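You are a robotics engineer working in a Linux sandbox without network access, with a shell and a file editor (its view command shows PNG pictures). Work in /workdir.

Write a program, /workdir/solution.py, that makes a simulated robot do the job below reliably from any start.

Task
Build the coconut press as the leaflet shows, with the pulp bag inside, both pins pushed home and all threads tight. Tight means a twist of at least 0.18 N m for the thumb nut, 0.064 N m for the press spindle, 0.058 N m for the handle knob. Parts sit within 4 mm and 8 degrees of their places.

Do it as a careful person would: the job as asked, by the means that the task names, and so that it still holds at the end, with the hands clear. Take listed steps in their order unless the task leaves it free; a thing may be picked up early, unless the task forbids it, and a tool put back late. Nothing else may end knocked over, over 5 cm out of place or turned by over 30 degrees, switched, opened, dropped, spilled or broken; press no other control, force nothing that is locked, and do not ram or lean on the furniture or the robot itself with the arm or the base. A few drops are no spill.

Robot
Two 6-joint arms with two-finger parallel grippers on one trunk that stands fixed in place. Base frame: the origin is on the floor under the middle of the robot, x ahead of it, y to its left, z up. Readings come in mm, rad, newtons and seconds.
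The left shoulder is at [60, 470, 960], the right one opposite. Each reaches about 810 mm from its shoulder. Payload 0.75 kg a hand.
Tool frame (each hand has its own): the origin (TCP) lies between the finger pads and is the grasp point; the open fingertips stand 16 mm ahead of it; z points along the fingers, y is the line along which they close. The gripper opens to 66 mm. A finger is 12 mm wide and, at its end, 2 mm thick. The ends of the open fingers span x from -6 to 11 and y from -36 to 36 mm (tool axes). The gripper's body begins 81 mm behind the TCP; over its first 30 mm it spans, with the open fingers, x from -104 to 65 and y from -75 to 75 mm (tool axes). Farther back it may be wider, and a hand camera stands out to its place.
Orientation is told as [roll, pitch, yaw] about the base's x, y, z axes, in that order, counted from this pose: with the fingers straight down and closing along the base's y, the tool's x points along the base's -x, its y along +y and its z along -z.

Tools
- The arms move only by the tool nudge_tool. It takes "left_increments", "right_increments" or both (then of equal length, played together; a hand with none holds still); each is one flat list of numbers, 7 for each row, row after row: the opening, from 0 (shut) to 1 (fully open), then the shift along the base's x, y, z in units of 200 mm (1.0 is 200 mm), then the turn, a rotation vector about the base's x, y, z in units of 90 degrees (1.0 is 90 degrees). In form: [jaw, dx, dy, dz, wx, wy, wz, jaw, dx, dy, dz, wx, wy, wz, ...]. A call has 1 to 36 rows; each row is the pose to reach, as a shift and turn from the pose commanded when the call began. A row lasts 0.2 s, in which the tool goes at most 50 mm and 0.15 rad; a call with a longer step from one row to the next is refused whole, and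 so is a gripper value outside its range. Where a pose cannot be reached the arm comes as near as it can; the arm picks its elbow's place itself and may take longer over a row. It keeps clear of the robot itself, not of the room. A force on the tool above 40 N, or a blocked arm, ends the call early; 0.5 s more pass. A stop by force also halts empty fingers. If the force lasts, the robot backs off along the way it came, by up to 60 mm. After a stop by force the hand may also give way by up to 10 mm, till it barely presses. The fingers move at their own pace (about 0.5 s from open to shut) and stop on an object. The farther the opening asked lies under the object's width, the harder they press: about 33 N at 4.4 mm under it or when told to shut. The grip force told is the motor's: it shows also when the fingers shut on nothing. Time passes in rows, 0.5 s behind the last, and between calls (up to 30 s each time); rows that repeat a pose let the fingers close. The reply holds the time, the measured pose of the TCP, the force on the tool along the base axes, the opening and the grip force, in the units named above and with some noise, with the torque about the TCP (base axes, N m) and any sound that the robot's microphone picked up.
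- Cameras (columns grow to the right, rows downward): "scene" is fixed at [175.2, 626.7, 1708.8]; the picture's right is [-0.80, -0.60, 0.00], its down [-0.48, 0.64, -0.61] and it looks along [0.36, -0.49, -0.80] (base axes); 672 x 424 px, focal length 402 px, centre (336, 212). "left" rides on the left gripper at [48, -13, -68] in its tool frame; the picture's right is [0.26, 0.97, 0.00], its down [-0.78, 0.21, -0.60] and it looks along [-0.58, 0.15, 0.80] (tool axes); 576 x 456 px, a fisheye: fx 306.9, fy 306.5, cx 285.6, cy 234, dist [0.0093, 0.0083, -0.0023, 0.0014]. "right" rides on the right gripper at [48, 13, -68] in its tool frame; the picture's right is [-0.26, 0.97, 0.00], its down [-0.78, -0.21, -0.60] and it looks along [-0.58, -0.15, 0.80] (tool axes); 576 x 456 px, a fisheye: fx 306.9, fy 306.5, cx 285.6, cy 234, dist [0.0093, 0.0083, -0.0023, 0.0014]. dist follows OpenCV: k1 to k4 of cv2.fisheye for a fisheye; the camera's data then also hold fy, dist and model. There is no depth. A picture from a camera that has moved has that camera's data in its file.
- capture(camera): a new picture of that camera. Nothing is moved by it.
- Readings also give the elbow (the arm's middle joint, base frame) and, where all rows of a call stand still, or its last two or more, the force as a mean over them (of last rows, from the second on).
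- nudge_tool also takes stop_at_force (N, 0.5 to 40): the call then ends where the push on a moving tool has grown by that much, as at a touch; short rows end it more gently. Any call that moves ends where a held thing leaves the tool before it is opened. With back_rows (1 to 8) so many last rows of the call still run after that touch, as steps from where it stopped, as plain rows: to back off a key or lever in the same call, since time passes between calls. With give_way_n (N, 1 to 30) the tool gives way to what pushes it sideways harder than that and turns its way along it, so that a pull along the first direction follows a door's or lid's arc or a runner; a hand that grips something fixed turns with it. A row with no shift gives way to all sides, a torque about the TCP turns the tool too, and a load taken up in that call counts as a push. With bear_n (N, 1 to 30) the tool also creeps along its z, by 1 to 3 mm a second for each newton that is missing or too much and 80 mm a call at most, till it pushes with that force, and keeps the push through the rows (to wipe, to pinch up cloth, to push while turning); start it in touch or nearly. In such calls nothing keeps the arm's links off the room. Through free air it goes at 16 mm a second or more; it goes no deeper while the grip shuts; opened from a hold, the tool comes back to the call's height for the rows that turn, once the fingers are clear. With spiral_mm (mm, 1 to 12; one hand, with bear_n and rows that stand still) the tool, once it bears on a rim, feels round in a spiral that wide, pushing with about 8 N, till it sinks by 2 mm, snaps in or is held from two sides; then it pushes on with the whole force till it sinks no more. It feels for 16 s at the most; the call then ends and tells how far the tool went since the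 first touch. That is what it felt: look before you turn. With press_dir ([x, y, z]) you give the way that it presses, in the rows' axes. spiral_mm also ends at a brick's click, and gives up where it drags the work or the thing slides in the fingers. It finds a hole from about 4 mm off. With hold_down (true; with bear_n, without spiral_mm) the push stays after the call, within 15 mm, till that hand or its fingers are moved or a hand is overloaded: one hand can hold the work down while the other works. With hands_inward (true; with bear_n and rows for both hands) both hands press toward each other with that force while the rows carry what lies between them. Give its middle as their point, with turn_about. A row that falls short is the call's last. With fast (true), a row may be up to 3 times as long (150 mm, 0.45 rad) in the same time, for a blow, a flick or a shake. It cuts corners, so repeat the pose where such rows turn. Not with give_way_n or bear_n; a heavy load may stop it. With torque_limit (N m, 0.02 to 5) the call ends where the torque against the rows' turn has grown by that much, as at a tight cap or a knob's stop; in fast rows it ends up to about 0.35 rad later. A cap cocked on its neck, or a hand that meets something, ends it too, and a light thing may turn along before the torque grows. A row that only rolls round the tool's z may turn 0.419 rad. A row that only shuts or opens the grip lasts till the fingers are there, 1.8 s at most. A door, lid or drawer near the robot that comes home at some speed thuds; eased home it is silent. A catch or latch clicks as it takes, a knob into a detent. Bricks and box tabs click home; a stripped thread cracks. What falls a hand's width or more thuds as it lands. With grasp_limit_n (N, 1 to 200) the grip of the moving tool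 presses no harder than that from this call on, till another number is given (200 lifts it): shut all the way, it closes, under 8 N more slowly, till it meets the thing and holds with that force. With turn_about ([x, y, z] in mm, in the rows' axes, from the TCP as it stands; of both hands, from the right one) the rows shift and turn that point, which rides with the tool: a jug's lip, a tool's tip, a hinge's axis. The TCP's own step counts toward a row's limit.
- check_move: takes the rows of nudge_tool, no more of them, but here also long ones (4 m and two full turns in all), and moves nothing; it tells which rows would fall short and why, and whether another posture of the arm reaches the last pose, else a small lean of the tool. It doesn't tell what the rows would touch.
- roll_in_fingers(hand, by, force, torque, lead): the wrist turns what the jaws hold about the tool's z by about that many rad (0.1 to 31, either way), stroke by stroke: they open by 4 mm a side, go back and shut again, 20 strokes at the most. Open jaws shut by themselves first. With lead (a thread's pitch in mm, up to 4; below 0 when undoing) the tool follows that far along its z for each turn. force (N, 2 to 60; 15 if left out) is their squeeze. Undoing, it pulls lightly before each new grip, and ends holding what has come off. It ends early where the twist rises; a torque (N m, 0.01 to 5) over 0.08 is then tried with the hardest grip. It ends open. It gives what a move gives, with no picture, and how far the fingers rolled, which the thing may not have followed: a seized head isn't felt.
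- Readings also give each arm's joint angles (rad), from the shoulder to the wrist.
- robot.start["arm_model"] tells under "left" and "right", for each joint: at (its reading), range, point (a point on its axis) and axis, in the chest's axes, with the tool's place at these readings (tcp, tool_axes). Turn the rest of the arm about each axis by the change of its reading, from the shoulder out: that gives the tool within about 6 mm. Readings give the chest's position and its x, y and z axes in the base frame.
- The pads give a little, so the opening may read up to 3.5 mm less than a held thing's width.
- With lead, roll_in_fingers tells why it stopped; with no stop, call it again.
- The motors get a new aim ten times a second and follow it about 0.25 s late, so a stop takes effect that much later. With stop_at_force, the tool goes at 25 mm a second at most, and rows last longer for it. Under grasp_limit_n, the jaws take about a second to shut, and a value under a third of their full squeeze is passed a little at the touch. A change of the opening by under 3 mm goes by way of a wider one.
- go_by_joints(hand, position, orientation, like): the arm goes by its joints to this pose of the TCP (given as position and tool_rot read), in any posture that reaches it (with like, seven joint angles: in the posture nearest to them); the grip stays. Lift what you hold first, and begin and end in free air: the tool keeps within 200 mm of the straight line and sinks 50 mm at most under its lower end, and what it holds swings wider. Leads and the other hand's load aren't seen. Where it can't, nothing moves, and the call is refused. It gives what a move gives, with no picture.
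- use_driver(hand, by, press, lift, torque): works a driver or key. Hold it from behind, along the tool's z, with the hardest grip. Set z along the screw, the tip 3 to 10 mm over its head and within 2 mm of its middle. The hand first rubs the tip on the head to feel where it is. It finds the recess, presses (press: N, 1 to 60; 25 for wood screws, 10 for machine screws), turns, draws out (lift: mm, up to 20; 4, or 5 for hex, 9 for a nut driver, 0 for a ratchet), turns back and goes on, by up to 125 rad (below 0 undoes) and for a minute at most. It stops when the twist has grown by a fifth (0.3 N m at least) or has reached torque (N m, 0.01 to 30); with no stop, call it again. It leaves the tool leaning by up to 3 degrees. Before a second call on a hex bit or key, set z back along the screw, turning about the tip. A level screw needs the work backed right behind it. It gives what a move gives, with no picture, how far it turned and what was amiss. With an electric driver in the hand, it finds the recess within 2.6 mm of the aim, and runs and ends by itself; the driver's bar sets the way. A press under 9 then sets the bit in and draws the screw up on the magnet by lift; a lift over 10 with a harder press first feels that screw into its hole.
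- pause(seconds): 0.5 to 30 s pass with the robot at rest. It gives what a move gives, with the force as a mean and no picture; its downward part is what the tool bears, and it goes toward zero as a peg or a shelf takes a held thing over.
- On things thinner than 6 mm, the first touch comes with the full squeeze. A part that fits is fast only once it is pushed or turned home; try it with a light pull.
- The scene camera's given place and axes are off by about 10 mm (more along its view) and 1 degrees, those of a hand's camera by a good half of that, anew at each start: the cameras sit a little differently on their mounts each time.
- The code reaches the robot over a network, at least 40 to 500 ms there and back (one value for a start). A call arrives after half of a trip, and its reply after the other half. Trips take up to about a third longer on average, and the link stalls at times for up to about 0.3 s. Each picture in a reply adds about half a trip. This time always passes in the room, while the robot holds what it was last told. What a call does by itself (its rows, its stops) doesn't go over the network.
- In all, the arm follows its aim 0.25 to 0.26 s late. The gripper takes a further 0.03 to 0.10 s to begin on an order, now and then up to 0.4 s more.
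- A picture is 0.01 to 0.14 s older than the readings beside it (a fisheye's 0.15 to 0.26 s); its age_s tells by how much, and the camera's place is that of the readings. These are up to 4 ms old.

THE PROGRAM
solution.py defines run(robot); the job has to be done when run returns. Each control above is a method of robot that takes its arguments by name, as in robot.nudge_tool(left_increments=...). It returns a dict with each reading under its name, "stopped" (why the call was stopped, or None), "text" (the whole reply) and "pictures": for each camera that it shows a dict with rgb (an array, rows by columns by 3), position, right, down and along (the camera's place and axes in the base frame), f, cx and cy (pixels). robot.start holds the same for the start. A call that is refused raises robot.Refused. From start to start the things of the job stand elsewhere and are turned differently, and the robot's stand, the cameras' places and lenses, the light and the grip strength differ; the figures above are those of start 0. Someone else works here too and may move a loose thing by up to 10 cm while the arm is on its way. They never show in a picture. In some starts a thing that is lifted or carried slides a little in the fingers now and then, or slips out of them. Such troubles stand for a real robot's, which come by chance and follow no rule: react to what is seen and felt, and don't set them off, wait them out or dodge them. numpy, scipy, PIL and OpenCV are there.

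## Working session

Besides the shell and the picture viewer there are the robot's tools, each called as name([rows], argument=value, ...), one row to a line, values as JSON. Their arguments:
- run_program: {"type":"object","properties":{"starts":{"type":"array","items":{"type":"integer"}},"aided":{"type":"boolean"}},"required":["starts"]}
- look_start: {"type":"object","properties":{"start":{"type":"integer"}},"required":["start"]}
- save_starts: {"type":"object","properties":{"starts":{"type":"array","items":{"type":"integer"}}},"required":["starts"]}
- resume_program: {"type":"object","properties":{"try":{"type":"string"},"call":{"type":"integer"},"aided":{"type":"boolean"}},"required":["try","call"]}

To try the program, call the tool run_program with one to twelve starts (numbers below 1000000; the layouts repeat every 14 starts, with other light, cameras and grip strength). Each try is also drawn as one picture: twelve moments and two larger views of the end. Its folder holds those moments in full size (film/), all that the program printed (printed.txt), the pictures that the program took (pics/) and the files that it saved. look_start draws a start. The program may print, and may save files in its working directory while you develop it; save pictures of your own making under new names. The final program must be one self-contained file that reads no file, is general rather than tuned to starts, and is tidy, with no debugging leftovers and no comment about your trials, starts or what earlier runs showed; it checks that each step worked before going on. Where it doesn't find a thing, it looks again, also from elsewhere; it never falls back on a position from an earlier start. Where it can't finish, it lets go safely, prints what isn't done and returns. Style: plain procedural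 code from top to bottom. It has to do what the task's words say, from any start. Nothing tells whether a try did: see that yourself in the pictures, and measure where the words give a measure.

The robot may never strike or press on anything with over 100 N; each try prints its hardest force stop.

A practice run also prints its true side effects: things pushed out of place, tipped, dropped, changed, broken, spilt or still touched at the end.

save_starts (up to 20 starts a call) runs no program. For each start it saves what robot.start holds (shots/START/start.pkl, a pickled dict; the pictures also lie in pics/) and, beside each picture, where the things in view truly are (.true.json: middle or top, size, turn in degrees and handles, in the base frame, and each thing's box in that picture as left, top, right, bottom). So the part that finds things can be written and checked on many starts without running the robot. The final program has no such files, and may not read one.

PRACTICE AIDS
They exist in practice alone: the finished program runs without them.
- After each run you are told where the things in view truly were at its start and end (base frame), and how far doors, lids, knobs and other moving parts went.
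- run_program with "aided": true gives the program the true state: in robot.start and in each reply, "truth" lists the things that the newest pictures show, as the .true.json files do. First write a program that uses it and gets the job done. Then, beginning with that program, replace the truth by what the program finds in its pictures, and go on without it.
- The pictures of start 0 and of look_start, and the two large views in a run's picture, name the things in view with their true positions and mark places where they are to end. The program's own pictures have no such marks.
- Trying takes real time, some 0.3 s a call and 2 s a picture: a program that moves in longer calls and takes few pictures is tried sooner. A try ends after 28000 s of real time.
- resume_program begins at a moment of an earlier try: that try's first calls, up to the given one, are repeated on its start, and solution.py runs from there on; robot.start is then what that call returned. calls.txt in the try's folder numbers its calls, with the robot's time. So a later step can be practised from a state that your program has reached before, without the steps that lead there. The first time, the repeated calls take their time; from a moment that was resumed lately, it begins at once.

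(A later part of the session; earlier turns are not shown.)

```bash
cd /workdir/src; cat i_build.py
```

```text
# ---------------------------------------------------------------- the steps of the leaflet

def seats(name):
    """The poses at which a part is in its place."""
    kind, base = name.split()[0], levelled(pose('base'), pose('base')[2, 3])
    column = 'column ' + name[-1]
    socket = base @ shift((*SOCKETS[int((name[-1] == '1') == RIG['swapped'])], 0))
    if kind == 'bar':
        tops = [at(pose(n), (0, 0, 175)) for n in ('column 1', 'column 2')]
        return [shift((*np.mean(tops, axis=0)[:2], base[2, 3] + 159.3)) @ turn(2, np.arctan2(*np.subtract(*tops)[1::-1]))]
    if kind == 'handle':
        return [shift(at(pose('spindle'), (0, 0, 73.5)) - 12 * UP) @ turn(2, yaw_of(pose('spindle')) + a) for a in (0, np.pi / 2)]
    return [{'column': lambda: socket @ shift(20.3 * UP),
             'pin': lambda: socket @ shift((0, 20.5, 45.8)) @ turn(0, np.pi / 2),
             'cup': lambda: base @ shift((*CUP_RING, 11)),
             'sieve': lambda: base @ shift((*CUP_RING, 30.5)),
             'pan': lambda: base @ shift((*MIDDLE, 63)),
             'dish': lambda: base @ shift((*MIDDLE, 67.5)),
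             'barrel': lambda: base @ shift((*MIDDLE, 71.5)),
             'bag': lambda: base @ shift((*MIDDLE, 72.5)),
             'disc': lambda: base @ shift((*MIDDLE, 112)),
             'washer': lambda: shift(at(pose(column), 175 * UP) - 18 * UP),
             'nut': lambda: shift(at(pose(column), 175 * UP) - 12 * UP),
             'spindle': lambda: shift(at(pose('bar'), 18 * UP) - FITS[kind][0] * UP),
             'knob': lambda: shift((at(pose('spindle'), 73.5 * UP) + at(pose('handle'), 12 * UP)) / 2)}[kind]()]


def entries(name):
    """The seats, moved sideways to the middle of the part that this one goes into."""
    outer = FITS[name.split()[0]][2][-1]
    if outer not in HAS_PLAY:
        return seats(name)
    mouth = at(pose(outer), shape_of(outer)['level'] * UP)
    return [shift((mouth - T[:3, 3]) * (0.7, 0.7, 0)) @ T for T in seats(name)]


ORDER = ['column 1', 'column 2', 'pin 1', 'pin 2', 'cup', 'sieve', 'pan', 'dish', 'barrel', 'bag', 'disc', 'bar',
         'washer 1', 'washer 2', 'nut 1', 'nut 2', 'spindle', 'handle', 'knob']


def set_down(h, place):
    name = held(h)
    goal = hover(h, lambda: [place], 0, [])
    slide_in(h, goal, 2, 3)
    let_go(h, ARM[h]['width'] + 1)


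def carry(name, h, grasp, width, place):
    pick(h, name, grasp, width)
    set_down(h, place)


def move_aside(name, keep_out=()):
    """Put a part down at another free place."""
    options = [(*best_grasp(name, pose(name), [place], 20 * UP), place) for place in free_spots(name, keep_out)]
    cost, *plan = min(options, key=lambda option: option[0], default=[np.inf])
    if not np.isfinite(cost):
        raise Failed('the %s cannot be moved aside' % name)
    note('clear', name)  #DEV
    carry(name, *plan)


def plan_drag():
    """Poses through which the base best goes toward the robot, between the boards, and the parts that lie in that lane."""
    def remoteness(U):
        points = np.array([(*MIDDLE, 220)] + [(x, y, z) for x, _ in SOCKETS for y, z in ((-25, 46), (33, 190))])
        left, right = [norm(apply(U, points) - SHOULDER[h], axis=1) for h in HANDS]
        return np.exp((np.r_[right[0], np.minimum(left, right)[1:]] - (540, 690, 640, 690, 640)) / 50).sum()

    T = pose('base')
    outlines = {name: apply(pose(name), shape_of(name)['edges'][:, :3]) for name in PART if not PART[name]['lost']}
    near = [name for name in ORDER if name in outlines and norm((pose(name) - T)[:2, 3]) < 400]
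    options = [(remoteness(T) - 0.3, [T, T], [])]
    for change in (0, -9, 9, -18, 18):
        turned = shift(T[:3, 3]) @ turn(2, RIG['first_yaw'] + change * DEG)
        x, y = apply(turned, oblong(112, 99, 0, n=(30, 30))[:, :3]).T[:2]
        sides = outlines['rack'][:, 1].max() + 15 - y.min(), outlines['board'][:, 1].min() - 15 - y.max()
        for margin in np.arange(-6, max(x.min() - table_front(), 20), 8):
            for aside in np.linspace(*sides, 6):
                goal = shift((table_front() + margin - x.min(), aside, 0)) @ turned
                lane = [twisted(T, share * twist_between(T, goal)) for share in (0.3, 0.65, 1, 1.1)]
                blocking = [name for name in near if distance(apply(inv(lane), outlines[name]), [box(112, 99, 0, 99)]).min() < 6]
                options.append((remoteness(goal) + len(blocking) + abs(change) / 40 + max(18 - margin, 0) / 16, lane, blocking))
    return min(options, key=lambda option: option[0])[1:]


def drag_socket(socket, way):
    """Take one socket of the base in the fingers and pull it; the soft arm must be urged well beyond the goal."""
    poses, widths, own = grasps('base')
    own[np.abs(at(poses[0], PAD)[:, 0] - socket[0]) > 50] = np.inf
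    costs = np.array([own + grasp_costs(h, 'base', pose('base'), way * (1 + 30 / norm(way)))[0] for h in HANDS])
    if not np.isfinite(costs.min()):
        return False
    h, grasp, width = HANDS[costs.min(1).argmin()], poses[0, costs.min(0).argmin()], widths[0]
    park(OTHER[h])
    reach_for(h, 'base', grasp, width, 2)
    set_jaw(h, 0)
    goal = tool(h)[:3, 3] + way
    for urge in (12, 18, 23, 28, 33):
        left = goal - tool(h)[:3, 3]
        note('  drag', left)  #DEV
        if left @ way > 5 * norm(way) and ARM[h]['width'] > width - 6:
            glide(h, shift(left * (1 + urge / norm(left))) @ tool(h), 6, True)
    moved = (way + tool(h)[:3, 3] - goal) * (1, 1, 0)
    let_go(h, width + 8)
    PART['base']['T'] = shift(0.8 * moved) @ pose('base')
    PART['base']['doubt'] = True
    locate('base', [pose('base')])
    return True


def draw_base_near():
    """Walk the base toward the robot by its sockets, after moving aside what lies in its way."""
    lane, blocking = plan_drag()
    note('DRAG', pose('base')[:2, 3], lane[-2][:2, 3], RIG['first_yaw'] / DEG, yaw_of(lane[-2]) / DEG)  #DEV
    for name in blocking:
        move_aside(name, [('base', T) for T in lane])
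    sockets = np.c_[SOCKETS, (0, 0)]
    for pull in range(6):
        ways = apply(lane[-2], sockets) - apply(pose('base'), sockets)
        nearest = [min(at(pose('base'), (110 * np.sign(x), y, 0))[0] for y in (-97, 97)) for x, _ in SOCKETS]
        ways[:, 0] = np.maximum(ways[:, 0], table_front() - 12 - (min(nearest) if np.ptp(nearest) > 110 else np.array(nearest)))
        left = norm(ways, axis=1)
        order = [k for k in np.argsort(0.2 * apply(lane[-2], sockets)[:, 0] * (pull == 0) - left) if left[k] > 14 + 2 * pull]
        if not any(drag_socket(SOCKETS[k], ways[k] * min(1, (55 + abs(left[0] - left[1])) / left[k])) for k in order):
            return


def plan_draws(h, name):
    """Search for the fewest pulls at the ends of a long part that bring it within easy reach; it trails and slides round
    what it meets. Yields the first pulls of such ways, best first: the end, its shift and the part's pose afterward."""
    poses, _, own = grasps(name)
    wrists, corner = at(poses[:, own < 2.3], -WRIST_TO_TCP * UP).reshape(-1, 3), shape_of(name)['edges'][:, :3].max(0)
    outline, T, flat = oblong(*corner[:2] - 2, 0, n=(36, 3))[:, :3], pose(name), np.array([1, 1j, 0])
    level = TABLE + 10 * (T[2, 3] > TABLE + 4.5)
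    taken = gaps_to_room(np.insert(MAP, 2, level + 3, axis=2).reshape(-1, 1, 3), 0, (name,)).min(0) < 0

    def placed(points, middle, axis):
        return middle[..., None] + axis[..., None] * (points @ flat)

    def overlap(middle, axis, points=outline):
        cell = (placed(points, middle, axis) - complex(*MAP[0, 0])) / CELL + 0.5 + 0.5j
        return taken[np.ravel_multi_index(np.int32([cell.real, cell.imag]), MAP.shape[:2], mode='clip')].sum(-1)

    def stretch(middle, axis):
        far = np.hypot(np.abs(placed(wrists, middle - SHOULDER[h] @ flat, axis)), level + wrists[:, 2] - SHOULDER[h][2])
        return np.maximum(far.min(1), REACH - 50) + 30 * (overlap(middle, axis, outline * (0.3, 2.2, 0)) > 0)

    ends, ways = np.repeat([-0.85, 0.85], 24) * corner[0], np.outer([35, 80] * 2, np.exp(1j * DEG * ROUND[::2])).ravel()
    middle, axis, first, results = T[None, :3, 3] @ flat, np.exp([1j * yaw_of(T)]), np.array([-1]), {}
    allowed = 1.5 * overlap(middle, axis)[0]
    for _ in range(6 * (stretch(middle, axis)[0] > REACH - 25)):
        points = middle[:, None] + axis[:, None] * ends
        farthest = np.abs([points - SHOULDER[h] @ flat + share * ways for share in (0, 1)]).max(0)
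        state, pull = np.nonzero((farthest < 765) & (np.cos(np.angle(ways / ends / axis[:, None])) > -0.5))
        axis, point, first = axis[state], points[state, pull], np.where(first[state] < 0, pull, first[state])
        for _ in range(6):
            point = point + ways[pull] / 7
            axes = np.exp(1j * (np.angle(axis + ways[pull] / 9 / ends[pull])[:, None] + (0, -0.04, 0.04)))
            free = overlap(point[:, None] - ends[pull, None] * axes, axes) <= allowed
            axis, point, pull, first = [each[free.any(1)] for each in (np.choose(free.argmax(1), axes.T), point, pull, first)]
        middle = point - ends[pull] * axis
        results = results or dict(zip(first, shift(np.c_[middle.real, middle.imag, 0 * first + T[2, 3]]) @ turn(2, np.angle(axis))))
        far = stretch(middle, axis)
        order = np.argsort(far)
        for k in dict.fromkeys(first[order][far[order] < REACH - 22]):
            yield np.array([ends[k], 0, corner[2]]), (ways[k] * flat.conj()).real, results[k]
        cells = np.c_[middle.real / 30, middle.imag / 30, np.angle(axis) / 0.25][order].round()
        unlike = order[np.sort(np.unique(cells, axis=0, return_index=True)[1])[:400]]
        middle, axis, first = middle[unlike], axis[unlike], first[unlike]


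def draw_by_end(h, name, local, way, result):
    """Pull one end of a long part over the table, with the shut fingertips on it. Tells whether the arm could."""
    heading, tilt = np.array(np.meshgrid(ROUND, ANY_TILT)).reshape(2, -1) * DEG
    tools = tool_pose((0, 0, 0), heading, tilt) @ shift(-np.c_[3 + 4 * np.sign(tilt), 0 * tilt, 16 + 0 * tilt])
    steps = at(pose(name), local) + [-5 * UP, 25 * UP, way - 5 * UP, way + 25 * UP]
    cost = sum(effort(h, shift(step) @ tools, 0, (name,)) for step in steps) + tilt ** 2
    if cost.min() > 9:
        return False
    note('DRAW', name, cost.min(), local, way)  #DEV
    park(OTHER[h])
    set_jaw(h, 30)
    travel(h, shift(steps[1]) @ tools[cost.argmin()])
    if spot(sight(h), name, 2, 5):
        T = shift(at(pose(name), local)) @ tools[cost.argmin()]
        set_jaw(h, 0)
        glide(h, shift(2 * UP) @ T, 5)
        steps = [share * way - 13 * UP for share in np.linspace(0, 1, 16)] + [way, way + 15 * UP, way + 30 * UP]
        send(h, inverse(h, shift(steps[:1] + steps) @ T)[0])
        set_jaw(h, 40)
    locate(name, [result, pose(name)])
    return True


def pair_up(kind):
    """Of two like parts, let the one farther left go to the socket farther left."""
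    one, two = kind + ' 1', kind + ' 2'
    if (pose(one) - pose(two))[1, 3] * (seats('column 1')[0] - seats('column 2')[0])[1, 3] < 0:
        PART[one], PART[two] = PART[two], PART[one]


def plan_fetch(name):
    """The cheapest way to get the part into a hand that can put it in its place: cost, function and arguments."""
    kind, goals = name.split()[0], seats(name)
    lift = goals[0][:3, 2] * (FITS[kind][0] + 20)
    watch = 'base' if 'base' in FITS[kind][2] else None
    cost, h, grasp, width = best_grasp(name, pose(name), goals, lift, watch)
    plans = [(cost, pick, (h, name, grasp, width))]
    if cost > 7 and kind not in ('bag', 'washer', 'nut', 'knob'):
        cost, *plan = plan_hand_over(name, goals, lift, watch)
        plans.append((cost + 1, hand_over, (name, *plan)))
    if cost > 7 and kind not in ('column', 'pin', 'spindle'):
        for place in free_spots(name):
            first, second = best_grasp(name, pose(name), [place], 20 * UP), best_grasp(name, place, goals, lift, watch)
            plans.append((max(first[0], second[0]) + 2 + 0.1 * second[0], carry, (name, *first[1:], place)))
    return min(plans, key=lambda plan: plan[0])


def clear_the_way(name):
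    """Move aside the loose part that keeps the hands most from this one, or from its place."""
    places = [pose(name), seats(name)[0]]
    loose = [other for other in ORDER if other != name and not PART[other]['built'] and not PART[other]['lost']]
    loose = sorted(loose, key=lambda other: min(norm((pose(other) - T)[:2, 3]) for T in places) - 2 * shape_of(other)['radius'])[:4]
    for other in loose:
        PART[other]['lost'] = True
        cost = plan_fetch(name)[0]
        if cost < 12:
            break
    for each in loose:
        PART[each]['lost'] = False
    if loose and cost < 12:
        move_aside(other, [('unknown', shift((*T[:2, 3], TABLE))) for T in places + [pose(other)]])


def fetch(name):
    """Get the part into a hand that can put it in its place."""
    h = nearer_hand(name)
    for draws in range(7 * (name in ('bar', 'handle'))):
        is_easy = np.min(grasp_costs(h, name, pose(name), 45 * UP) + grasps(name)[2]) < 5 + draws
        if is_easy or not any(draw_by_end(h, name, *pull) for pull in plan_draws(h, name)):
            break
    for _ in range(3):
        cost, action, arguments = plan_fetch(name)
        if cost > 15:
            clear_the_way(name)
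            cost, action, arguments = plan_fetch(name)
        note('PLAN', name, cost, action.__name__)  #DEV
        if np.isfinite(cost):
            action(*arguments)
        if PART[name]['holder']:
            return PART[name]['holder']
    raise Failed('no hand can take the %s to its place' % name)


def misfit(name):
    """How far a part is from its place: sideways, along its axis, and by angle."""
    off = inv(seats(name)[0]) @ pose(name)
    middle = at(off, (0, 0, shape_of(name)['edges'][:, 2].max() / 2))
    return norm(middle[:2]), off[2, 3], np.hypot(np.arccos(min(off[2, 2], 1)), (name == 'pan') * yaw_of(off))


def is_seated(name):
    """Whether the part is in its place, or on its thread. Parts that have play there are held to a closer measure."""
    kind, (aside, along, angle) = name.split()[0], misfit(name)
    most_aside, most_angle = (3, 7 * DEG) if kind in HAS_PLAY else (7, 16 * DEG)
    return (not PART[name]['holder'] and aside < most_aside and angle < most_angle
            and -6 < along < (FITS[kind][0] - 1.5 if kind in THREADS else 3.5))


def eyes_on(name):
    return [h for h in HANDS if norm((tool(h) - pose(name))[:3, 3]) < 260]


def settle(h, goal):
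    """Centre a part that has play in its place; it first nudges the one round it to the middle, if that stands aside."""
    name = held(h)
    guides = FITS[name][2]
    for eye in eyes_on(name):
        look(sight(eye), name, guides, 0.7, 2)
    way = (seats(name)[0] - pose(name))[:3, 3] * (1, 1, 0)
    nudge = (seats(name)[0] - entries(name)[0])[:3, 3]
    ways = [way + 3.7 * nudge / norm(nudge), way] if name in ('barrel', 'disc') and norm(nudge) > 1.4 else [way]
    note('  settle', way, nudge / 0.7)  #DEV
    if len(ways) > 1 or norm(way) > 0.9:
        here = shift((pose(name) - goal)[:3, 3] + 1.2 * UP) @ goal @ inv(PART[name]['T'])
        for way in ways:
            trim(h, shift(way) @ here, PART[name]['T'][:3, 3], 0.6, UP)


def inspect(name):
    """Look at a part that a hand has just let go of, from elsewhere if need be."""
    seen = False
    for eye in eyes_on(name):
        seen |= spot(sight(eye), name, 0.3 if seen else 1.5, 4)
    if not seen and not spot(glance(pose(name)[:3, 3], 1)[0], name, 2, 4):
        PART[name]['doubt'] = True
        raise Failed('the %s is not seen where it was put' % name)


def install(name):
    """Bring a part to its place; the other hand's camera helps with parts that hide their place, and after a failure."""
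    kind = name.split()[0]
    depth, _, guides = FITS[kind]
    if name == 'handle' and not PART[name]['holder']:
        find_square()
    h = PART[name]['holder'] or fetch(name)
    PART[name]['tries'] += 1
    goal = hover(h, lambda: entries(name), depth, [guide.replace('#', name[-1]) for guide in guides],
                 kind in ('column', 'pin', 'bag', 'disc', 'bar') or PART[name]['tries'] > 1, kind in THREADS)
    try:
        if kind in THREADS:
            start_thread(h, goal)
        elif kind in HAS_PLAY:
            slide_in(h, goal, 1.5, 3.5)
            settle(h, goal)
        else:
            slide_in(h, goal, 6 if kind == 'pin' else 3, 3.5)
            seen = is_held(sight(h), name)
            note('  inside', seen, offset(h, goal))  #DEV
            if norm(offset(h, goal)[:2]) > 9 or (kind == 'column' and not seen):
                raise Failed('the %s went beside its place' % name)
    except Failed:
        if held(h):
            glide(h, shift((depth + 15 - offset(h, goal)[2]) * goal[:3, 2]) @ tool(h), 5, True)
        raise
    let_go(h, ARM[h]['width'] + 1)
    inspect(name)
    note('PLACED', name, *misfit(name)[:2], misfit(name)[2] / DEG)  #DEV
    if not is_seated(name):
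        PART[name]['doubt'] = True
        raise Failed('the %s does not sit in its place' % name)


def screw(name):
    """Turn the part home, stroke by stroke, till it feels tight in two grips running."""
    pitch, part, snug, done = THREADS[name.split()[0]][0], PART[name], False, False
    h, grasp, width, start, end = best_stroke(name, (pose(name)[2, 3], seats(name)[0][2, 3]))
    note('STROKE', h, np.arccos(-grasp[2, 2]) / DEG, (start - end) / DEG)  #DEV
    middle = at(grasp, PAD)
    park(OTHER[h])
    stand_upright(name, middle, start)
    reach_for(h, name, grasp, width)
    for _ in range(60):
        stand_upright(name, middle, start)
        trim(h, pose(name) @ grasp, PAD, 1.8 if part['slack'] > 2 else 1.3)
        angle, tight = stroke(h, name, grasp, start, end, max(part['slack'], (misfit(name)[1] - 3) * 2 * np.pi / pitch))
        note('  stroke', pose(name)[:3, 3] - (0, 0, TABLE), misfit(name)[1], (start - angle) / DEG, part['slack'])  #DEV
        part.update(T=shift(pitch * (angle - start) / (2 * np.pi) * UP) @ pose(name), slack=part['slack'] + angle - start)
        snug, done = tight, snug and tight and start - angle < 0.9
        if done:
            break
        set_jaw(h, gape(width))
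        swing(h, pose(name)[:3, 3], grasp, angle, start)
        spot(sight(h), name, 1, 3)
    let_go(h, width)
    inspect(name)
    note('TIGHT', name, done, *misfit(name), part['slack'] / 2 / np.pi)  #DEV
    if not done or misfit(name)[1] > 3.5:
        raise Failed('the %s did not come tight in its place' % name)


def stand_upright(name, pivot, yaw):
    """A round part on its thread stands upright, and may be taken as turned to any angle."""
    PART[name]['T'] = shift(at(pose(name), pivot)) @ turn(2, yaw) @ shift(-pivot)


def find_square():
    """Turn the spindle's pose to the faces of its square, as close pictures show them."""
    yaws, matches, pics = np.arange(0, 90, 5) * DEG, 0, []
    for _ in range(3):
        pics.append(look_at(at(pose('spindle'), 68 * UP), 55, unlike=pics))
        if spot(steadied(pics[-1]), 'spindle', 0.5, 2):
            cov = np.diag([0.3, 0.3, 0.3, 0.002, 0.002, 0.01]) ** 2
            matches += np.array([fit(pics[-1:], 'square', pose('spindle') @ turn(2, yaw), cov)[2] for yaw in yaws]) ** 3
    mean = np.sum(matches * np.exp(4j * yaws))
    if not mean:
        raise Failed('the square of the spindle was not seen')
    PART['spindle']['T'] = pose('spindle') @ turn(2, np.angle(mean) / 4)
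    note('SQUARE', yaw_of(pose('spindle')) / DEG, np.int32(100 * matches))  #DEV


def recover():
    """After a failure, the base may have been pushed; empty hands open and rise."""
    if 'base' in PART:
        slacken('base', 1)
    for h in HANDS:
        ARM[h]['exact'] = False
        if not held(h) and tool(h)[2, 3] < 1020:
            set_jaw(h, max(ARM[h]['width'] + 8, 30))
            glide(h, backed(tool(h), 25), 5, True)


def build_in(name):
    """One step of the leaflet."""
    if not is_seated(name):
        install(name)
    PART[name]['built'] = True
    if name.startswith('column'):
        tie(name, seats(name)[0], (0.4, 0.4, 0.6, 0.005, 0.005, 0.02))
    if name.split()[0] in THREADS:
        RIG.get('check', lambda *a: 0)('screw ' + name)  #DEV
        screw(name)


def likely_poses(name):
    """Where to begin looking for a part: where it was, or below if it fell, or in its place if it was near that."""
    T = pose(name)
    poses = [levelled(T, ground(T[None, :2, 3])[0]) if PART[name]['lost'] else T]
    return seats(name) + poses if PART[name]['tries'] and misfit(name)[0] < 15 else poses


def persist(step, *arguments):
    """Do a step; after a failure, look again for what is in doubt and try anew."""
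    for attempt in range(8):
        try:
            if attempt:
                recover()
            for name, part in list(PART.items()):
                if part['doubt'] or (part['lost'] and name in arguments):
                    if name.startswith('washer') and not part['doubt'] and not RIG.get('uncovered'):
                        move_aside('handle', [('handle', pose('handle'))])
                        RIG['uncovered'] = True
                    if not locate(name, likely_poses(name) if part['doubt'] else ()) and name in arguments:
                        raise Failed('the %s was not found' % name)
            return step(*arguments)
        except (Failed, RIG['robot'].Refused) as trouble:
            note('FAILED', trouble)  #DEV
            reason = str(trouble)
    raise Failed(reason)


def stand_clear():
    for h in HANDS:
        if held(h):
            lay_down(h)
    for h in sorted(HANDS, key=lambda h: -tool(h)[2, 3]):
        park(h)


def run(robot):
    start_up(robot)
    to_do = list(ORDER)
    try:
        persist(take_stock)
        RIG['check']('drag')  #DEV
        persist(draw_base_near)
        RIG['drawn'] = 1  #DEV
        for name in ORDER:
            RIG['check'](name)  #DEV
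            if name.endswith('1'):
                pair_up(name[:-2])
            persist(build_in, name)
            PART[name]['tight'] = True  #DEV
            to_do.remove(name)
    except Failed as trouble:
        print('Stopped: %s. Not done: %s.' % (trouble, ', '.join(to_do)))
        recover()
    try:
        persist(stand_clear)
    except Failed as trouble:
        print('The hands are not clear: %s.' % trouble)
```

```bash
cd /workdir/src; cat c_see.py d_find.py
```

```text
# ---------------------------------------------------------------- what is known, and how pictures improve it

LOOSE = np.array([2, 2, 2, 0.06, 0.06, 0.06])
FLAT = np.array([1, 1, 0.01, 2e-5, 2e-5, 0.006])


def put(name, T, spread, holder=None):
    """Note a part's pose (in the tool's frame if a hand holds it) and how unsure it is."""
    if name not in PART:
        count = len(FILTER['x'])
        FILTER.update(x=np.pad(FILTER['x'], (0, 6)), cov=np.pad(FILTER['cov'], (0, 6)))
        PART[name] = dict(slot=np.arange(count, count + 6), built=False, tries=0, slack=0.)
    part = PART[name]
    part.update(T=T, holder=holder, lost=False, doubt=False)
    FILTER['cov'][part['slot']] = FILTER['cov'][:, part['slot']] = 0
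    loosen(name, spread)


def tie(name, T, spread):
    """Note that a part stands at this pose on the base, and shares the doubt about the base."""
    put(name, T, np.zeros(6))
    cov, slot, base = FILTER['cov'], PART[name]['slot'], PART['base']['slot']
    link = lever((T - pose('base'))[:3, 3])
    cov[slot] = link @ cov[base]
    cov[:, slot] = cov[:, base] @ link.T
    loosen(name, spread)


def loosen(name, spread, pivot=None):
    part = PART[name]
    root = np.diag(spread) if pivot is None else lever(part['T'][:3, 3] - pivot) * spread
    FILTER['cov'][np.ix_(part['slot'], part['slot'])] += root @ root.T


def pose(name):
    part = PART[name]
    return tool(part['holder']) @ part['T'] if part['holder'] else part['T']


def shape_of(name):
    return SHAPES[name.split()[0]]


def camera_mount(h, error):
    along = np.array([-0.5765, -0.153 * SIDE[h], 0.8027])
    right = np.array([-0.256 * SIDE[h], 0.9666, 0])
    T = shift((47.7, 12.6 * SIDE[h], -68.1))
    T[:3, :3] = Rotation.from_matrix(np.c_[right, np.cross(along, right), along]).as_matrix()
    return twisted(T, error)


def pixels(pic, points):
    """Where points of the room lie in a fisheye picture."""
    X = (points - pic['camera'][:3, 3]) @ pic['camera'][:3, :3]
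    r = np.hypot(X[..., 0], X[..., 1]) + 1e-9
    angle = np.arctan2(r, X[..., 2])
    scale = angle * np.polyval([*pic['dist'][::-1], 1], angle * angle) / r
    return X[..., :2] * scale[..., None] * (pic['f'], pic['fy']) + (pic['cx'], pic['cy'])


def place_camera(pic):
    h = pic['hand']
    pic['tool'] = forward(h, pic['read'] + joint_error(h))
    pic['camera'] = pic['tool'] @ camera_mount(h, FILTER['x'][ARM[h]['slot'][:6]])


def attend(pic):
    """Turn to a picture: the joints' play is forgotten as far as the arm has moved since the last one."""
    arm = ARM[pic['hand']]
    slot = arm['slot'][12:]
    keep = 0.85 * np.exp(-norm(pic['read'] - arm['seen_from']) / 0.5)
    FILTER['x'][slot] *= keep
    FILTER['cov'][slot] *= keep
    FILTER['cov'][:, slot] *= keep
    FILTER['cov'][slot, slot] += (1 - keep ** 2) * JOINT_PLAY ** 2
    arm['seen_from'] = pic['read']
    place_camera(pic)
    clear = np.zeros(pic['rgb'].shape[:2], np.uint8)
    cv2.circle(clear, (int(pic['cx']), int(pic['cy'])), 315, 1, -1)
    clear[:4] = clear[-4:] = clear[:, :4] = clear[:, -4:] = 0
    sections = [(16, -2, 8, 0, 2), (-10, -11, 13.2, 2, 13.3), (-36, -21, 19, 5, 24), (-42, -24, 25, 6, 27),
                (-50, -26, 27, 7, 29), (-58, -22, 22, 7, 29), (-70, -18, 18, 7, 29)]
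    for s in (-1, 1):
        for pair in zip(sections, sections[1:]):
            corners = [(x, s * (pic['width'] / 2 + y), z) for z, *size in pair for x in size[:2]
                       for y in np.linspace(*size[2:], 4)]
            hull = cv2.convexHull(pixels(pic, apply(pic['tool'], np.array(corners))).round().astype(np.int32))
            cv2.fillConvexPoly(clear, hull, 0)
    pic['clear'] = cv2.erode(clear, np.ones((7, 7), np.uint8)) > 0


def balanced(rgb, gain):
    """The picture without its colour cast; what is overexposed stays white."""
    return np.minimum(cv2.transform(rgb, np.diag(gain)), np.uint8(255 * min(gain.min(), 1)))


def snap(h):
    """A new picture from a hand's camera."""
    pic = dict(RIG['robot'].capture(camera=h)['pictures'][h])
    T = shift(pic['position'])
    T[:3, :3] = Rotation.from_matrix(np.c_[pic['right'], pic['down'], pic['along']]).as_matrix()
    pic.update(hand=h, width=ARM[h]['width'], read=inverse(h, T @ inv(camera_mount(h, np.zeros(6))))[0],
               rgb=balanced(cv2.GaussianBlur(np.asarray(pic['rgb'], np.uint8), (0, 0), 0.6), ARM[h]['gain']))
    ARM[h]['read'], pic['other arm'] = pic['read'], balls_now(OTHER[h])
    attend(pic)
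    return pic


def shade(points, eye, solids, skin):
    """Which points the solids, less a skin, hide from the eye."""
    ray = eye - points
    ray = np.where(np.abs(ray) < 1e-9, 1e-9, ray)
    hidden = np.zeros(len(points), bool)

    def slab(axis, low, high):
        return np.sort([(low - points[:, axis]) / ray[:, axis], (high - points[:, axis]) / ray[:, axis]], axis=0)

    def cylinder(centre, radius):
        start = points[:, :2] - centre
        a, b = (ray[:, :2] ** 2).sum(1), (start * ray[:, :2]).sum(1)
        root = np.sqrt(np.maximum(b * b - a * ((start ** 2).sum(1) - radius ** 2), 0))
        return np.array([-b - root, root - b]) / a

    for is_round, x, y, a, b, z0, z1 in solids:
        spans = [cylinder((x, y), b - skin)] if is_round else [slab(0, x - a + skin, x + a - skin),
                                                               slab(1, y - b + skin, y + b - skin)]
        spans = np.array(spans + [slab(2, z0 + skin, z1 - skin)])
        enter, leave = spans[:, 0].max(0, initial=0), spans[:, 1].min(0, initial=1)
        hit = leave > enter
        if is_round and a:
            bore = cylinder((x, y), a + skin)
            hit &= (enter < bore[0]) | (leave > bore[1])
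        hidden |= hit
    return hidden


def in_sight(pic, name, T, local):
    """For points of a part: their places in the room and in the picture, and whether they can be seen."""
    eye, points = pic['camera'][:3, 3], apply(T, local)
    uv = pixels(pic, points)
    if name == 'fingers':
        return points, uv, np.all((uv > 8) & (uv < np.array(pic['clear'].shape[::-1]) - 8), axis=1)
    centres, radii = pic['other arm'][0][0] - eye, pic['other arm'][1]
    far = norm(points - eye, axis=1, keepdims=True)
    along = (points - eye) @ centres.T / far
    behind_arm = (along > 0) & (along < far) & ((centres ** 2).sum(1) - along ** 2 < (radii + 1) ** 2)
    seen = sample(pic['clear'], uv) & ~behind_arm.any(1)
    others = [(other, pose(other)) for other, part in PART.items() if other != name and not part['lost']]
    for other, U in [(name, T)] + others:
        if not seen.any():
            break
        sight, off = T[:3, 3] - eye, U[:3, 3] - eye
        apart = norm(off - sight * np.clip(off @ sight / (sight @ sight), 0, 1))
        if apart < shape_of(other)['radius'] + shape_of(name)['radius']:
            start = points[seen] if other == name else points[seen] + (eye - points[seen]) * 0.015
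            skin = -1.2 if other != name and PART[other]['holder'] == pic['hand'] else 0.25
            seen[seen] = ~shade(apply(inv(U), start), at(inv(U), eye), shape_of(other)['solids'], skin)
    return points, uv, seen


def sample(image, uv):
    return image[np.clip(uv[..., 1] + 0.5, 0, image.shape[0] - 1).astype(np.int32),
                 np.clip(uv[..., 0] + 0.5, 0, image.shape[1] - 1).astype(np.int32)]


def expected_edges(pic, name, T):
    """Visible edge samples: pixel, normal, pixel shift per twist of the part, and distance from the camera."""
    edges = finger_edges(pic['width']) if name == 'fingers' else shape_of(name)['edges']
    along, radius = edges[:, 3:6], edges[:, 6:]
    toward = at(inv(T), pic['camera'][:3, 3]) - edges[:, :3]
    toward -= along * (toward * along).sum(1, keepdims=True)
    far = norm(toward, axis=1, keepdims=True) + 1e-9
    sine = np.minimum(np.abs(radius) / far, 1)
    local = edges[:, :3] + (np.abs(radius) * sine * toward + radius * np.sqrt(1 - sine ** 2) * np.cross(along, toward)) / far
    points, uv, seen = in_sight(pic, name, T, local)
    points, uv = points[seen], uv[seen]
    slope = np.stack([pixels(pic, points + 0.01 * axis) - uv for axis in np.eye(3)], -1) / 0.01
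    tangent = np.einsum('nij,nj->ni', slope, along[seen] @ T[:3, :3].T)
    normal = tangent[:, ::-1] * (-1, 1) / (norm(tangent, axis=1, keepdims=True) + 1e-12)
    slope = np.concatenate([slope, np.cross((points - T[:3, 3])[:, None], slope)], -1)
    return uv, normal, slope, norm(points - pic['camera'][:3, 3], axis=1)


def grain(pic):
    """Edge direction at every pixel, as cosine and sine of twice its angle, scaled by how clear the edge is."""
    if 'grain' not in pic:
        image = cv2.GaussianBlur(np.log(pic['rgb'].astype(np.float32) + 25), (0, 0), 0.6)
        image = cv2.transform(image, 2 * np.eye(3) - 0.4)
        gx, gy = cv2.Sobel(image, -1, 1, 0, scale=1 / 8), cv2.Sobel(image, -1, 0, 1, scale=1 / 8)
        xx, xy, yy = [cv2.transform(a * b, np.ones((1, 3))) for a, b in ((gx, gx), (gx, gy), (gy, gy))]
        size = np.sqrt(xx + yy)
        field = cv2.merge([xx - yy, 2 * xy]) / (size * (size + 0.05) + 1e-9)[..., None]
        pic['grain'] = (127 * cv2.GaussianBlur(field, (0, 0), 1.2)).astype(np.int8)
    return pic['grain']


def best_twist(pics, views, cov):
    """The twist, among all that are likely, that lays the edge samples best on the pictures' edges."""
    stride = sum(len(view[0]) for view in views) // 200 + 1
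    views = [[column[::stride] for column in view] for view in views]
    root = np.linalg.cholesky(cov + 1e-12 * np.eye(6))
    across = np.vstack([np.einsum('na,nak->nk', normal, slope) for _, normal, slope, _ in views]) @ root
    _, size, axes = np.linalg.svd(across / np.sqrt(len(across)), full_matrices=False)
    step = 1.5
    while np.prod(2 * (2.8 * size // step) + 1) > 40000:
        step *= 1.1
    ticks = [np.arange(-n, n + 1) * step / (s + 1e-9) for s, n in zip(size, 2.8 * size // step)]
    grid = np.stack(np.meshgrid(*ticks), -1).reshape(-1, 6)
    grid = grid[(grid ** 2).sum(1) < 13]
    twists = (grid @ axes @ root.T).astype(np.float32)
    score = 0
    for pic, (uv, normal, slope, _) in zip(pics, views):
        moved = (twists @ slope.reshape(-1, 6).T.astype(np.float32)).reshape(len(twists), -1, 2) + np.float32(uv)
        wanted = np.c_[normal[:, 0] ** 2 - normal[:, 1] ** 2, 2 * normal.prod(1)].astype(np.float32)
        score = score + sample(grain(pic), moved).reshape(len(twists), -1) @ wanted.ravel()
    return twists[np.argmax(score * (1 - 0.01 * (grid ** 2).sum(1)))].astype(float)


def edge_offsets(pic, uv, normal, window):
    """How far along each normal the nearest clear edge lies, and how clear it is (0 to 1)."""
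    steps = np.arange(-int(2.5 * window) - 1, int(2.5 * window) + 1.1, 0.5)
    colour = 0
    for aside in (-1.5, 0, 1.5):
        grid = np.float32((uv + aside * normal[:, ::-1] * (-1, 1))[:, None] + steps[:, None] * normal[:, None])
        colour = colour + cv2.remap(pic['rgb'], grid, None, cv2.INTER_CUBIC, borderMode=cv2.BORDER_REPLICATE) / 3
    change = norm(colour[:, 2:] - colour[:, :-2], axis=2) / (colour.mean((1, 2))[:, None] + 25)
    before, here, after = change[:, :-2], change[:, 1:-1], change[:, 2:]
    peak = (here >= before) & (here > after) & (here > 0.02)
    offset = steps[2:-2] + 0.25 * peak * (before - after) / np.minimum(before - 2 * here + after, -1e-9)
    clarity = peak * here / (here + 0.06)
    best = np.arange(len(uv)), np.argmax(clarity * np.exp(-0.3 * (offset / window) ** 2), axis=1)
    return offset[best], clarity[best]


def fit(pics, name, T, cov):
    """Fit a part's edges to pictures. Gives its pose, the information on it, and the share of edges that matched."""
    def look_at(U):
        pairs = [(pic, expected_edges(pic, name, U)) for pic in pics]
        return [pair for pair in pairs if len(pair[1][0]) >= 10]

    pairs = look_at(T)
    if not pairs:
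        return T, None, 0.
    twist, prior = best_twist(*zip(*pairs), cov), inv(cov + 1e-12 * np.eye(6))
    fewest = 0.8 * sum(len(view[0]) for _, view in pairs)
    for window in (3, 1.8, 1.2, 1):
        pairs = look_at(twisted(T, twist))
        if not pairs:
            return T, None, 0.
        columns = [(np.einsum('na,nak->nk', normal, slope), *edge_offsets(pic, uv, normal, window), far)
                   for pic, (uv, normal, slope, far) in pairs]
        rows, offset, clarity, far = [np.concatenate(column) for column in zip(*columns)]
        noise = np.hypot(0.6 * window, 50 / far)
        step = np.zeros(6)
        for _ in range(4):
            weight = 0.15 * clarity / (noise ** 2 + (offset - rows @ step) ** 2)
            information = rows.T @ (rows * weight[:, None])
            step = np.linalg.solve(information + prior, rows.T @ (weight * offset) - prior @ twist)
        twist = twist + step
    match = np.minimum(2 * clarity, 1) @ (np.abs(offset - rows @ step) < 1.4 * noise) / max(len(rows), fewest)
    return twisted(T, twist), information, match


def measure(pic, name, hint=None):
    """Fit a part to a picture as far as the filter's doubt allows. Gives the match, and what the filter can learn."""
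    h, cov = pic['hand'], FILTER['cov']
    holder = h if name == 'fingers' else PART[name]['holder']
    q = {h: pic['read'] + joint_error(h), OTHER[h]: joints(OTHER[h])}
    carrier = forward(holder, q[holder]) if holder else np.eye(4)
    T = carrier if name == 'fingers' else carrier @ PART[name]['T']
    J = np.zeros((6, len(cov)))
    J[:, ARM[h]['slot'][:6]] = -lever(T[:3, 3] - pic['camera'][:3, 3]) @ np.kron(np.eye(2), pic['tool'][:3, :3])
    J[:, ARM[h]['slot'][6:]] = -np.tile(jacobian(h, q[h], T[:3, 3]), 2)
    if holder:
        J[:, ARM[holder]['slot'][6:]] += np.tile(jacobian(holder, q[holder], T[:3, 3]), 2)
    if name != 'fingers':
        J[:, PART[name]['slot']] = np.kron(np.eye(2), carrier[:3, :3])
    expected = J @ cov @ J.T + np.diag(np.repeat([0.1, 0.0005], 3) ** 2)
    found, information, match = fit([pic], name, T if hint is None else pic['camera'] @ hint, expected)
    twist = twist_between(T, found)
    surprise = twist @ np.linalg.solve(expected, twist)
    note('  saw', name, match, 'chi %.0f' % surprise, twist[:3], twist[3:] / DEG, seen=(pic, name, found, match))  #DEV
    if not match or surprise > 50:
        return 0., None, None
    gain = cov @ J.T @ inv(expected)
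    return match, gain @ twist, cov - gain @ (expected - inv(inv(expected) + information)) @ gain.T


def learn(pic, change, cov):
    FILTER['cov'] = (cov + cov.T) / 2
    FILTER['x'][:36] += change[:36]
    for part in PART.values():
        part['T'] = twisted(part['T'], change[part['slot']])
    place_camera(pic)


def observe(pic, name, least=0.45, hint=None):
    """Correct the part's pose and the arms' errors by the newest picture. Tells whether the part was seen."""
    match, *lesson = measure(pic, name, hint)
    if match > least:
        learn(pic, *lesson)
    return match > least


def slacken(name, mm, eye=None):
    """Allow for the part having moved by about so much; the base takes along what is built on it."""
    part, angle = PART[name], min(mm / shape_of(name)['radius'], mm / 40)
    if part['holder']:
        rock = 0.025 if name in ('cup', 'sieve') else 0.007
        loosen(name, mm * np.array([1, 0.1 if eye == part['holder'] else 1, 1, rock, 0.03, rock]), PAD)
    elif name == 'base':
        root = np.zeros((len(FILTER['cov']), 6))
        for other in [part] + [other for other in PART.values() if other['built']]:
            root[other['slot']] = lever((other['T'] - part['T'])[:3, 3]) * mm * FLAT
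        FILTER['cov'] += root @ root.T
    else:
        loosen(name, (mm, mm, mm / 2, angle, angle, angle))


def spot(pic, name, *steps):
    """Look for a part that may have moved by about so many mm; a larger step must match clearly better."""
    before, best = FILTER['cov'], (0.5 if name == 'base' else 0.45,)
    for mm in steps:
        if best[0] < 0.72:
            FILTER['cov'] = before.copy()
            slacken(name, mm, pic['hand'])
            found = measure(pic, name)
            if found[0] > best[0] + 0.1 * (mm > steps[0]):
                best = found
    FILTER['cov'] = before
    if best[1:]:
        learn(pic, *best[1:])
    return bool(best[1:])


def steadied(pic):
    """The new picture, with its camera's place corrected by the big things in it."""
    for name in ('fingers', 'rack', 'board'):
        observe(pic, name, 0.55)
    pic['base'] = not PART['base']['doubt'] and spot(pic, 'base', 0.15, 1.2, 4)
    if PART['bar']['built'] and not PART['base']['doubt']:
        pic['base'] |= observe(pic, 'bar', 0.55)
    return pic


def sight(h):
    return steadied(snap(h))

# ---------------------------------------------------------------- finding things

CELL = 2.
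MAP = np.stack(np.meshgrid(np.arange(200, 900, CELL), np.arange(-680, 640, CELL), indexing='ij'), -1)


def likeness(rgb, colour):
    """How well pixels fit a colour, from 0 to 1."""
    light = np.log(rgb.astype(np.float32) + 8)
    red, blue, bright = light[..., 0] - light[..., 1], light[..., 2] - light[..., 1], rgb.max(-1) / 255
    limits = {'wood': lambda: (red - 0.02, 0.4 - red, -0.16 - blue, bright - 0.3),
              'green': lambda: (-0.25 - red, -0.03 - blue),
              'red': lambda: (red - 0.4, red + blue - 0.15),
              'brass': lambda: (red + 0.1, 0.6 - red, np.maximum(-0.1 - blue - 2.4 * red, -0.68 - blue), -0.2 - blue),
              'steel': lambda: (red + 0.07, 0.14 - red, blue + 0.2, bright - 0.25),
              'white': lambda: (red + 0.07, 0.1 - red, blue + 0.15, bright - 0.65),
              'black': lambda: (red + 0.06, 0.2 - red, blue + 0.11, 0.38 - bright)}[colour]()
    return np.clip(0.5 + np.min(limits, axis=0) / 0.08, 0, 1)


def ground(xy, name=None):
    """Height of the table, or of the board or plate that lies there, leaving out the named thing."""
    height = np.full(xy.shape[:-1], TABLE)
    for plate in {'rack', 'board', 'base'} & set(PART) - {name}:
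        local = (xy - pose(plate)[:2, 3]) @ pose(plate)[:2, :2]
        height[np.all(np.abs(local) < shape_of(plate)['solids'][0, 3:5], axis=-1)] = TABLE + 10
    return height


def plan_view(pics, height, layer):
    """The mean, over the pictures, of a layer of each, laid out on the map at the given heights."""
    points = np.dstack([MAP, np.broadcast_to(height, MAP.shape[:2])])
    total, count = np.zeros(MAP.shape[:2] + (3,), np.float32), np.zeros(MAP.shape[:2], np.float32)
    for pic in pics:
        eye = pic['camera'][:3, 3]
        span = 1.1 * (eye[2] - np.mean(height))
        near = tuple(slice(*np.searchsorted(ticks, (c - span, c + span))) for ticks, c in zip((MAP[:, 0, 0], MAP[0, :, 1]), eye))
        if min(points[near].shape[:2]) > 2:
            uv = np.float32(pixels(pic, points[near]))
            weight = sample(pic['clear'], uv) * np.maximum(1 - (norm(MAP[near] - eye[:2], axis=-1) / span) ** 2, 0)
            total[near] += weight[..., None] * layer(cv2.remap(pic['rgb'], uv, None, cv2.INTER_LINEAR))
            count[near] += weight
    return total / (count[..., None] + 0.15)


def edges_and_colour(rgb, colour):
    image = cv2.transform(np.log(rgb.astype(np.float32) + 25), 2 * np.eye(3) - 0.4)
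    gx, gy = cv2.Sobel(image, -1, 0, 1, scale=1 / 8), cv2.Sobel(image, -1, 1, 0, scale=1 / 8)
    xx, xy, yy = [cv2.transform(a * b, np.ones((1, 3))) for a, b in ((gx, gx), (gx, gy), (gy, gy))]
    size = xx + yy + 0.008
    return cv2.merge([(xx - yy) / size, 2 * xy / size, np.float32(likeness(rgb, colour))])


def surround(name, T, margin):
    """Points that lie round the part's outline as seen from above."""
    edges = shape_of(name)['edges']
    ways = ring(1, 0, n=36)[:, :3]
    points = apply(T, edges[:, :3])
    corners = points[(points @ ways.T).argmax(0)] + margin * ways
    length = np.r_[0, np.cumsum(norm((np.roll(corners, -1, 0) - corners)[:, :2], axis=1))]
    return np.transpose([np.interp(np.arange(32) * length[-1] / 32, length, np.r_[c, c[0]]) for c in corners.T])


def guesses(pics, name, rest, count, allowed=True):
    """The poses at which the plan view looks most like the part as it rests."""
    form = shape_of(name)
    floor = cv2.blur(ground(MAP, name), (9, 9))
    level = form['level'] if np.allclose(rest, np.eye(4)) else 1.3 * rest[2, 3]
    view = plan_view(pics, floor + level, lambda rgb: edges_and_colour(rgb, form['colour']))
    view = cv2.split(cv2.GaussianBlur(view, (0, 0), 0.8))
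    half = int(form['radius'] / CELL) + 4
    x, y, wide, high = cv2.boundingRect(np.uint8(allowed & (cv2.blur(view[2], (3, 3)) > 0.25)))
    near = np.s_[max(y - half, 0):y + high + half, max(x - half, 0):x + wide + half]
    view, floor, allowed = [layer[near] for layer in view], floor[near], np.broadcast_to(allowed, floor.shape)[near]
    best, best_yaw = np.zeros(floor.shape), np.zeros(floor.shape)
    for yaw in np.arange(0, max(180 * form['turns'], 1) if rest[2, 2] > 0.99 else 360, 3 if half > 50 else 8) * DEG:
        T = turn(2, yaw) @ rest
        along = form['edges'][:, 3:6] @ T[:3, :3].T
        points = apply(T, form['edges'][:, :3]) + form['edges'][:, 6:] * np.cross(along, UP)
        use = (np.abs(points[:, 2] - level) < 7) & (np.abs(along[:, 2]) < 0.9)
        along, paint, outside = along[use], apply(T, form['paint']), surround(name, T, 7)
        scores = []
        for layer, where, values in zip(view + view[2:], (points[use], points[use], paint, outside),
                                        (along[:, 1] ** 2 - along[:, 0] ** 2, -2 * along[:, 0] * along[:, 1], 1, 1)):
            kernel = np.zeros((2 * half + 1,) * 2, np.float32)
            np.add.at(kernel, tuple(np.round(where[:, :2] / CELL + half).astype(int).T), values / len(where))
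            scores.append(cv2.filter2D(layer, -1, kernel, borderType=cv2.BORDER_CONSTANT))
        score = allowed * (scores[0] + scores[1] + 0.08) * (np.maximum(scores[2] - 0.8 * scores[3], 0) + 0.08)
        best_yaw[score > best] = yaw
        best = np.maximum(best, score)
    out = []
    for _ in range(count):
        i, j = np.unravel_index(best.argmax(), best.shape)
        out.append(shift((*MAP[near][i, j], floor[i, j])) @ turn(2, best_yaw[i, j]) @ rest)
        cv2.circle(best, (int(j), int(i)), max(half // 2, 5), 0, -1)
    return out


def colour_fit(pics, name, T):
    """How well the pictures show the part's colour on it, and not round it."""
    form, means = shape_of(name), []
    for local in (form['paint'], apply(inv(T), surround(name, T, 4))):
        values = [likeness(sample(pic['rgb'], uv[seen]), form['colour'])
                  for pic in pics for _, uv, seen in [in_sight(pic, name, T, local)]]
        means.append(np.concatenate(values).sum() / (sum(map(len, values)) + 1))
    return means[0] - 0.5 * means[1]


def ranked(results):
    return sorted(results, key=lambda result: -result[0])


def judge(pics, name, T):
    """Fit a guess to the best of the pictures. Gives a score from 0 to 1 and the pose."""
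    def worth(pic):
        uv, _, _, far = expected_edges(pic, name, T)
        return np.sum(1 / far)

    pics = sorted(pics, key=worth)[-4:]
    lean = min(5 / shape_of(name)['radius'] + 0.02, 0.2)
    axes = np.kron(np.eye(2), T[:3, :3])
    cov = axes @ np.diag([2.5, 2.5, 3, 0.14 if name in ('bar', 'handle') else lean, lean, 0.05]) ** 2 @ axes.T
    results = []
    for scale in (1, 0.6):
        T, _, match = fit(pics, name, T, cov * scale)
        points = apply(T, shape_of(name)['edges'][:, :3])
        sunk = np.max(ground(points[:, :2], name) - points[:, 2])
        afloat = (-sunk - 25) * (norm((T - pose('base'))[:2, 3]) > 125)
        results.append((match * (0.4 + 0.6 * colour_fit(pics, name, T)) - 0.02 * max(sunk - 11, afloat, 0), T))
    return ranked(results)[0]


def is_taken(name, points):
    """Which points lie in or right over another part that lies about."""
    taken = np.zeros(points.shape[:-1], bool)
    for other, part in PART.items():
        if other not in (name, 'rack', 'board') and not part['lost'] and not part['holder'] and not (name == 'base' and part['built']):
            solids = shape_of(other)['solids'][2 * (other == 'base' and name in PART):].copy()
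            solids[solids[:, 0] == 1, 3] = 0
            taken |= distance(apply(inv(part['T']), points), solids + (0, 0, 0, 0, 0, -10, 10)) < 1
    return taken


def search(pics, name, rests, near=None):
    """Scores and poses for a part, among the ways it may rest, the best first."""
    floor = np.dstack([MAP, ground(MAP) + 6])
    allowed = ~is_taken(name, floor) & (MAP[..., 0] > pose('rack')[0, 3] - 210)
    if 'leaflet' in PART:
        local = apply(inv(pose('leaflet')), floor)
        allowed &= (local[..., 0] < -8) | (np.abs(local[..., 1]) > 215 + local[..., 0])
    if near is not None:
        allowed &= norm(MAP - near[:2], axis=-1) < 130
    poses = [T for rest in rests for T in guesses(pics, name, rest, 6 if near is None else 4, allowed)]
    if name.startswith('column'):
        poses += [pose('rack') @ shift((RACK[0], RACK[1] + y, 10)) @ turn(2, yaw) for y in (0, -70) for yaw in (0, np.pi / 2)]
    results = [judge(pics, name, T) for T in poses]
    if name == 'spindle':
        for T in [T for _, T in ranked(results) if T[2, 2] < 0.5][:4]:
            collar = shift(at(T, 54 * UP)) @ turn(2, np.arctan2(T[1, 2], T[0, 2]))
            results += [judge(pics, name, collar @ turn(1, slope * DEG) @ shift(-54 * UP)) for slope in (-79, 79)]
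    middle = shape_of(name)['paint'].mean(0)
    if name.split()[0] in ('cup', 'sieve', 'washer'):
        tipped = [ranked(results)[0][1] @ shift(middle) @ spin(0.3 * way) @ shift(-middle) for way in ring(1, 0, n=5)[:, :3]]
        score, T = ranked([judge(pics, name, T) for T in tipped])[0]
        results.append((score + (-0.09 if name.startswith('washer') else 0.01), T))
    results = [(score * ~is_taken(name, at(T, middle)[None])[0], T) for score, T in results]
    note('search', name, [(round(float(s), 2), *np.int32(T[:3, 3]).tolist()) for s, T in results])  #DEV
    return ranked(results)
```

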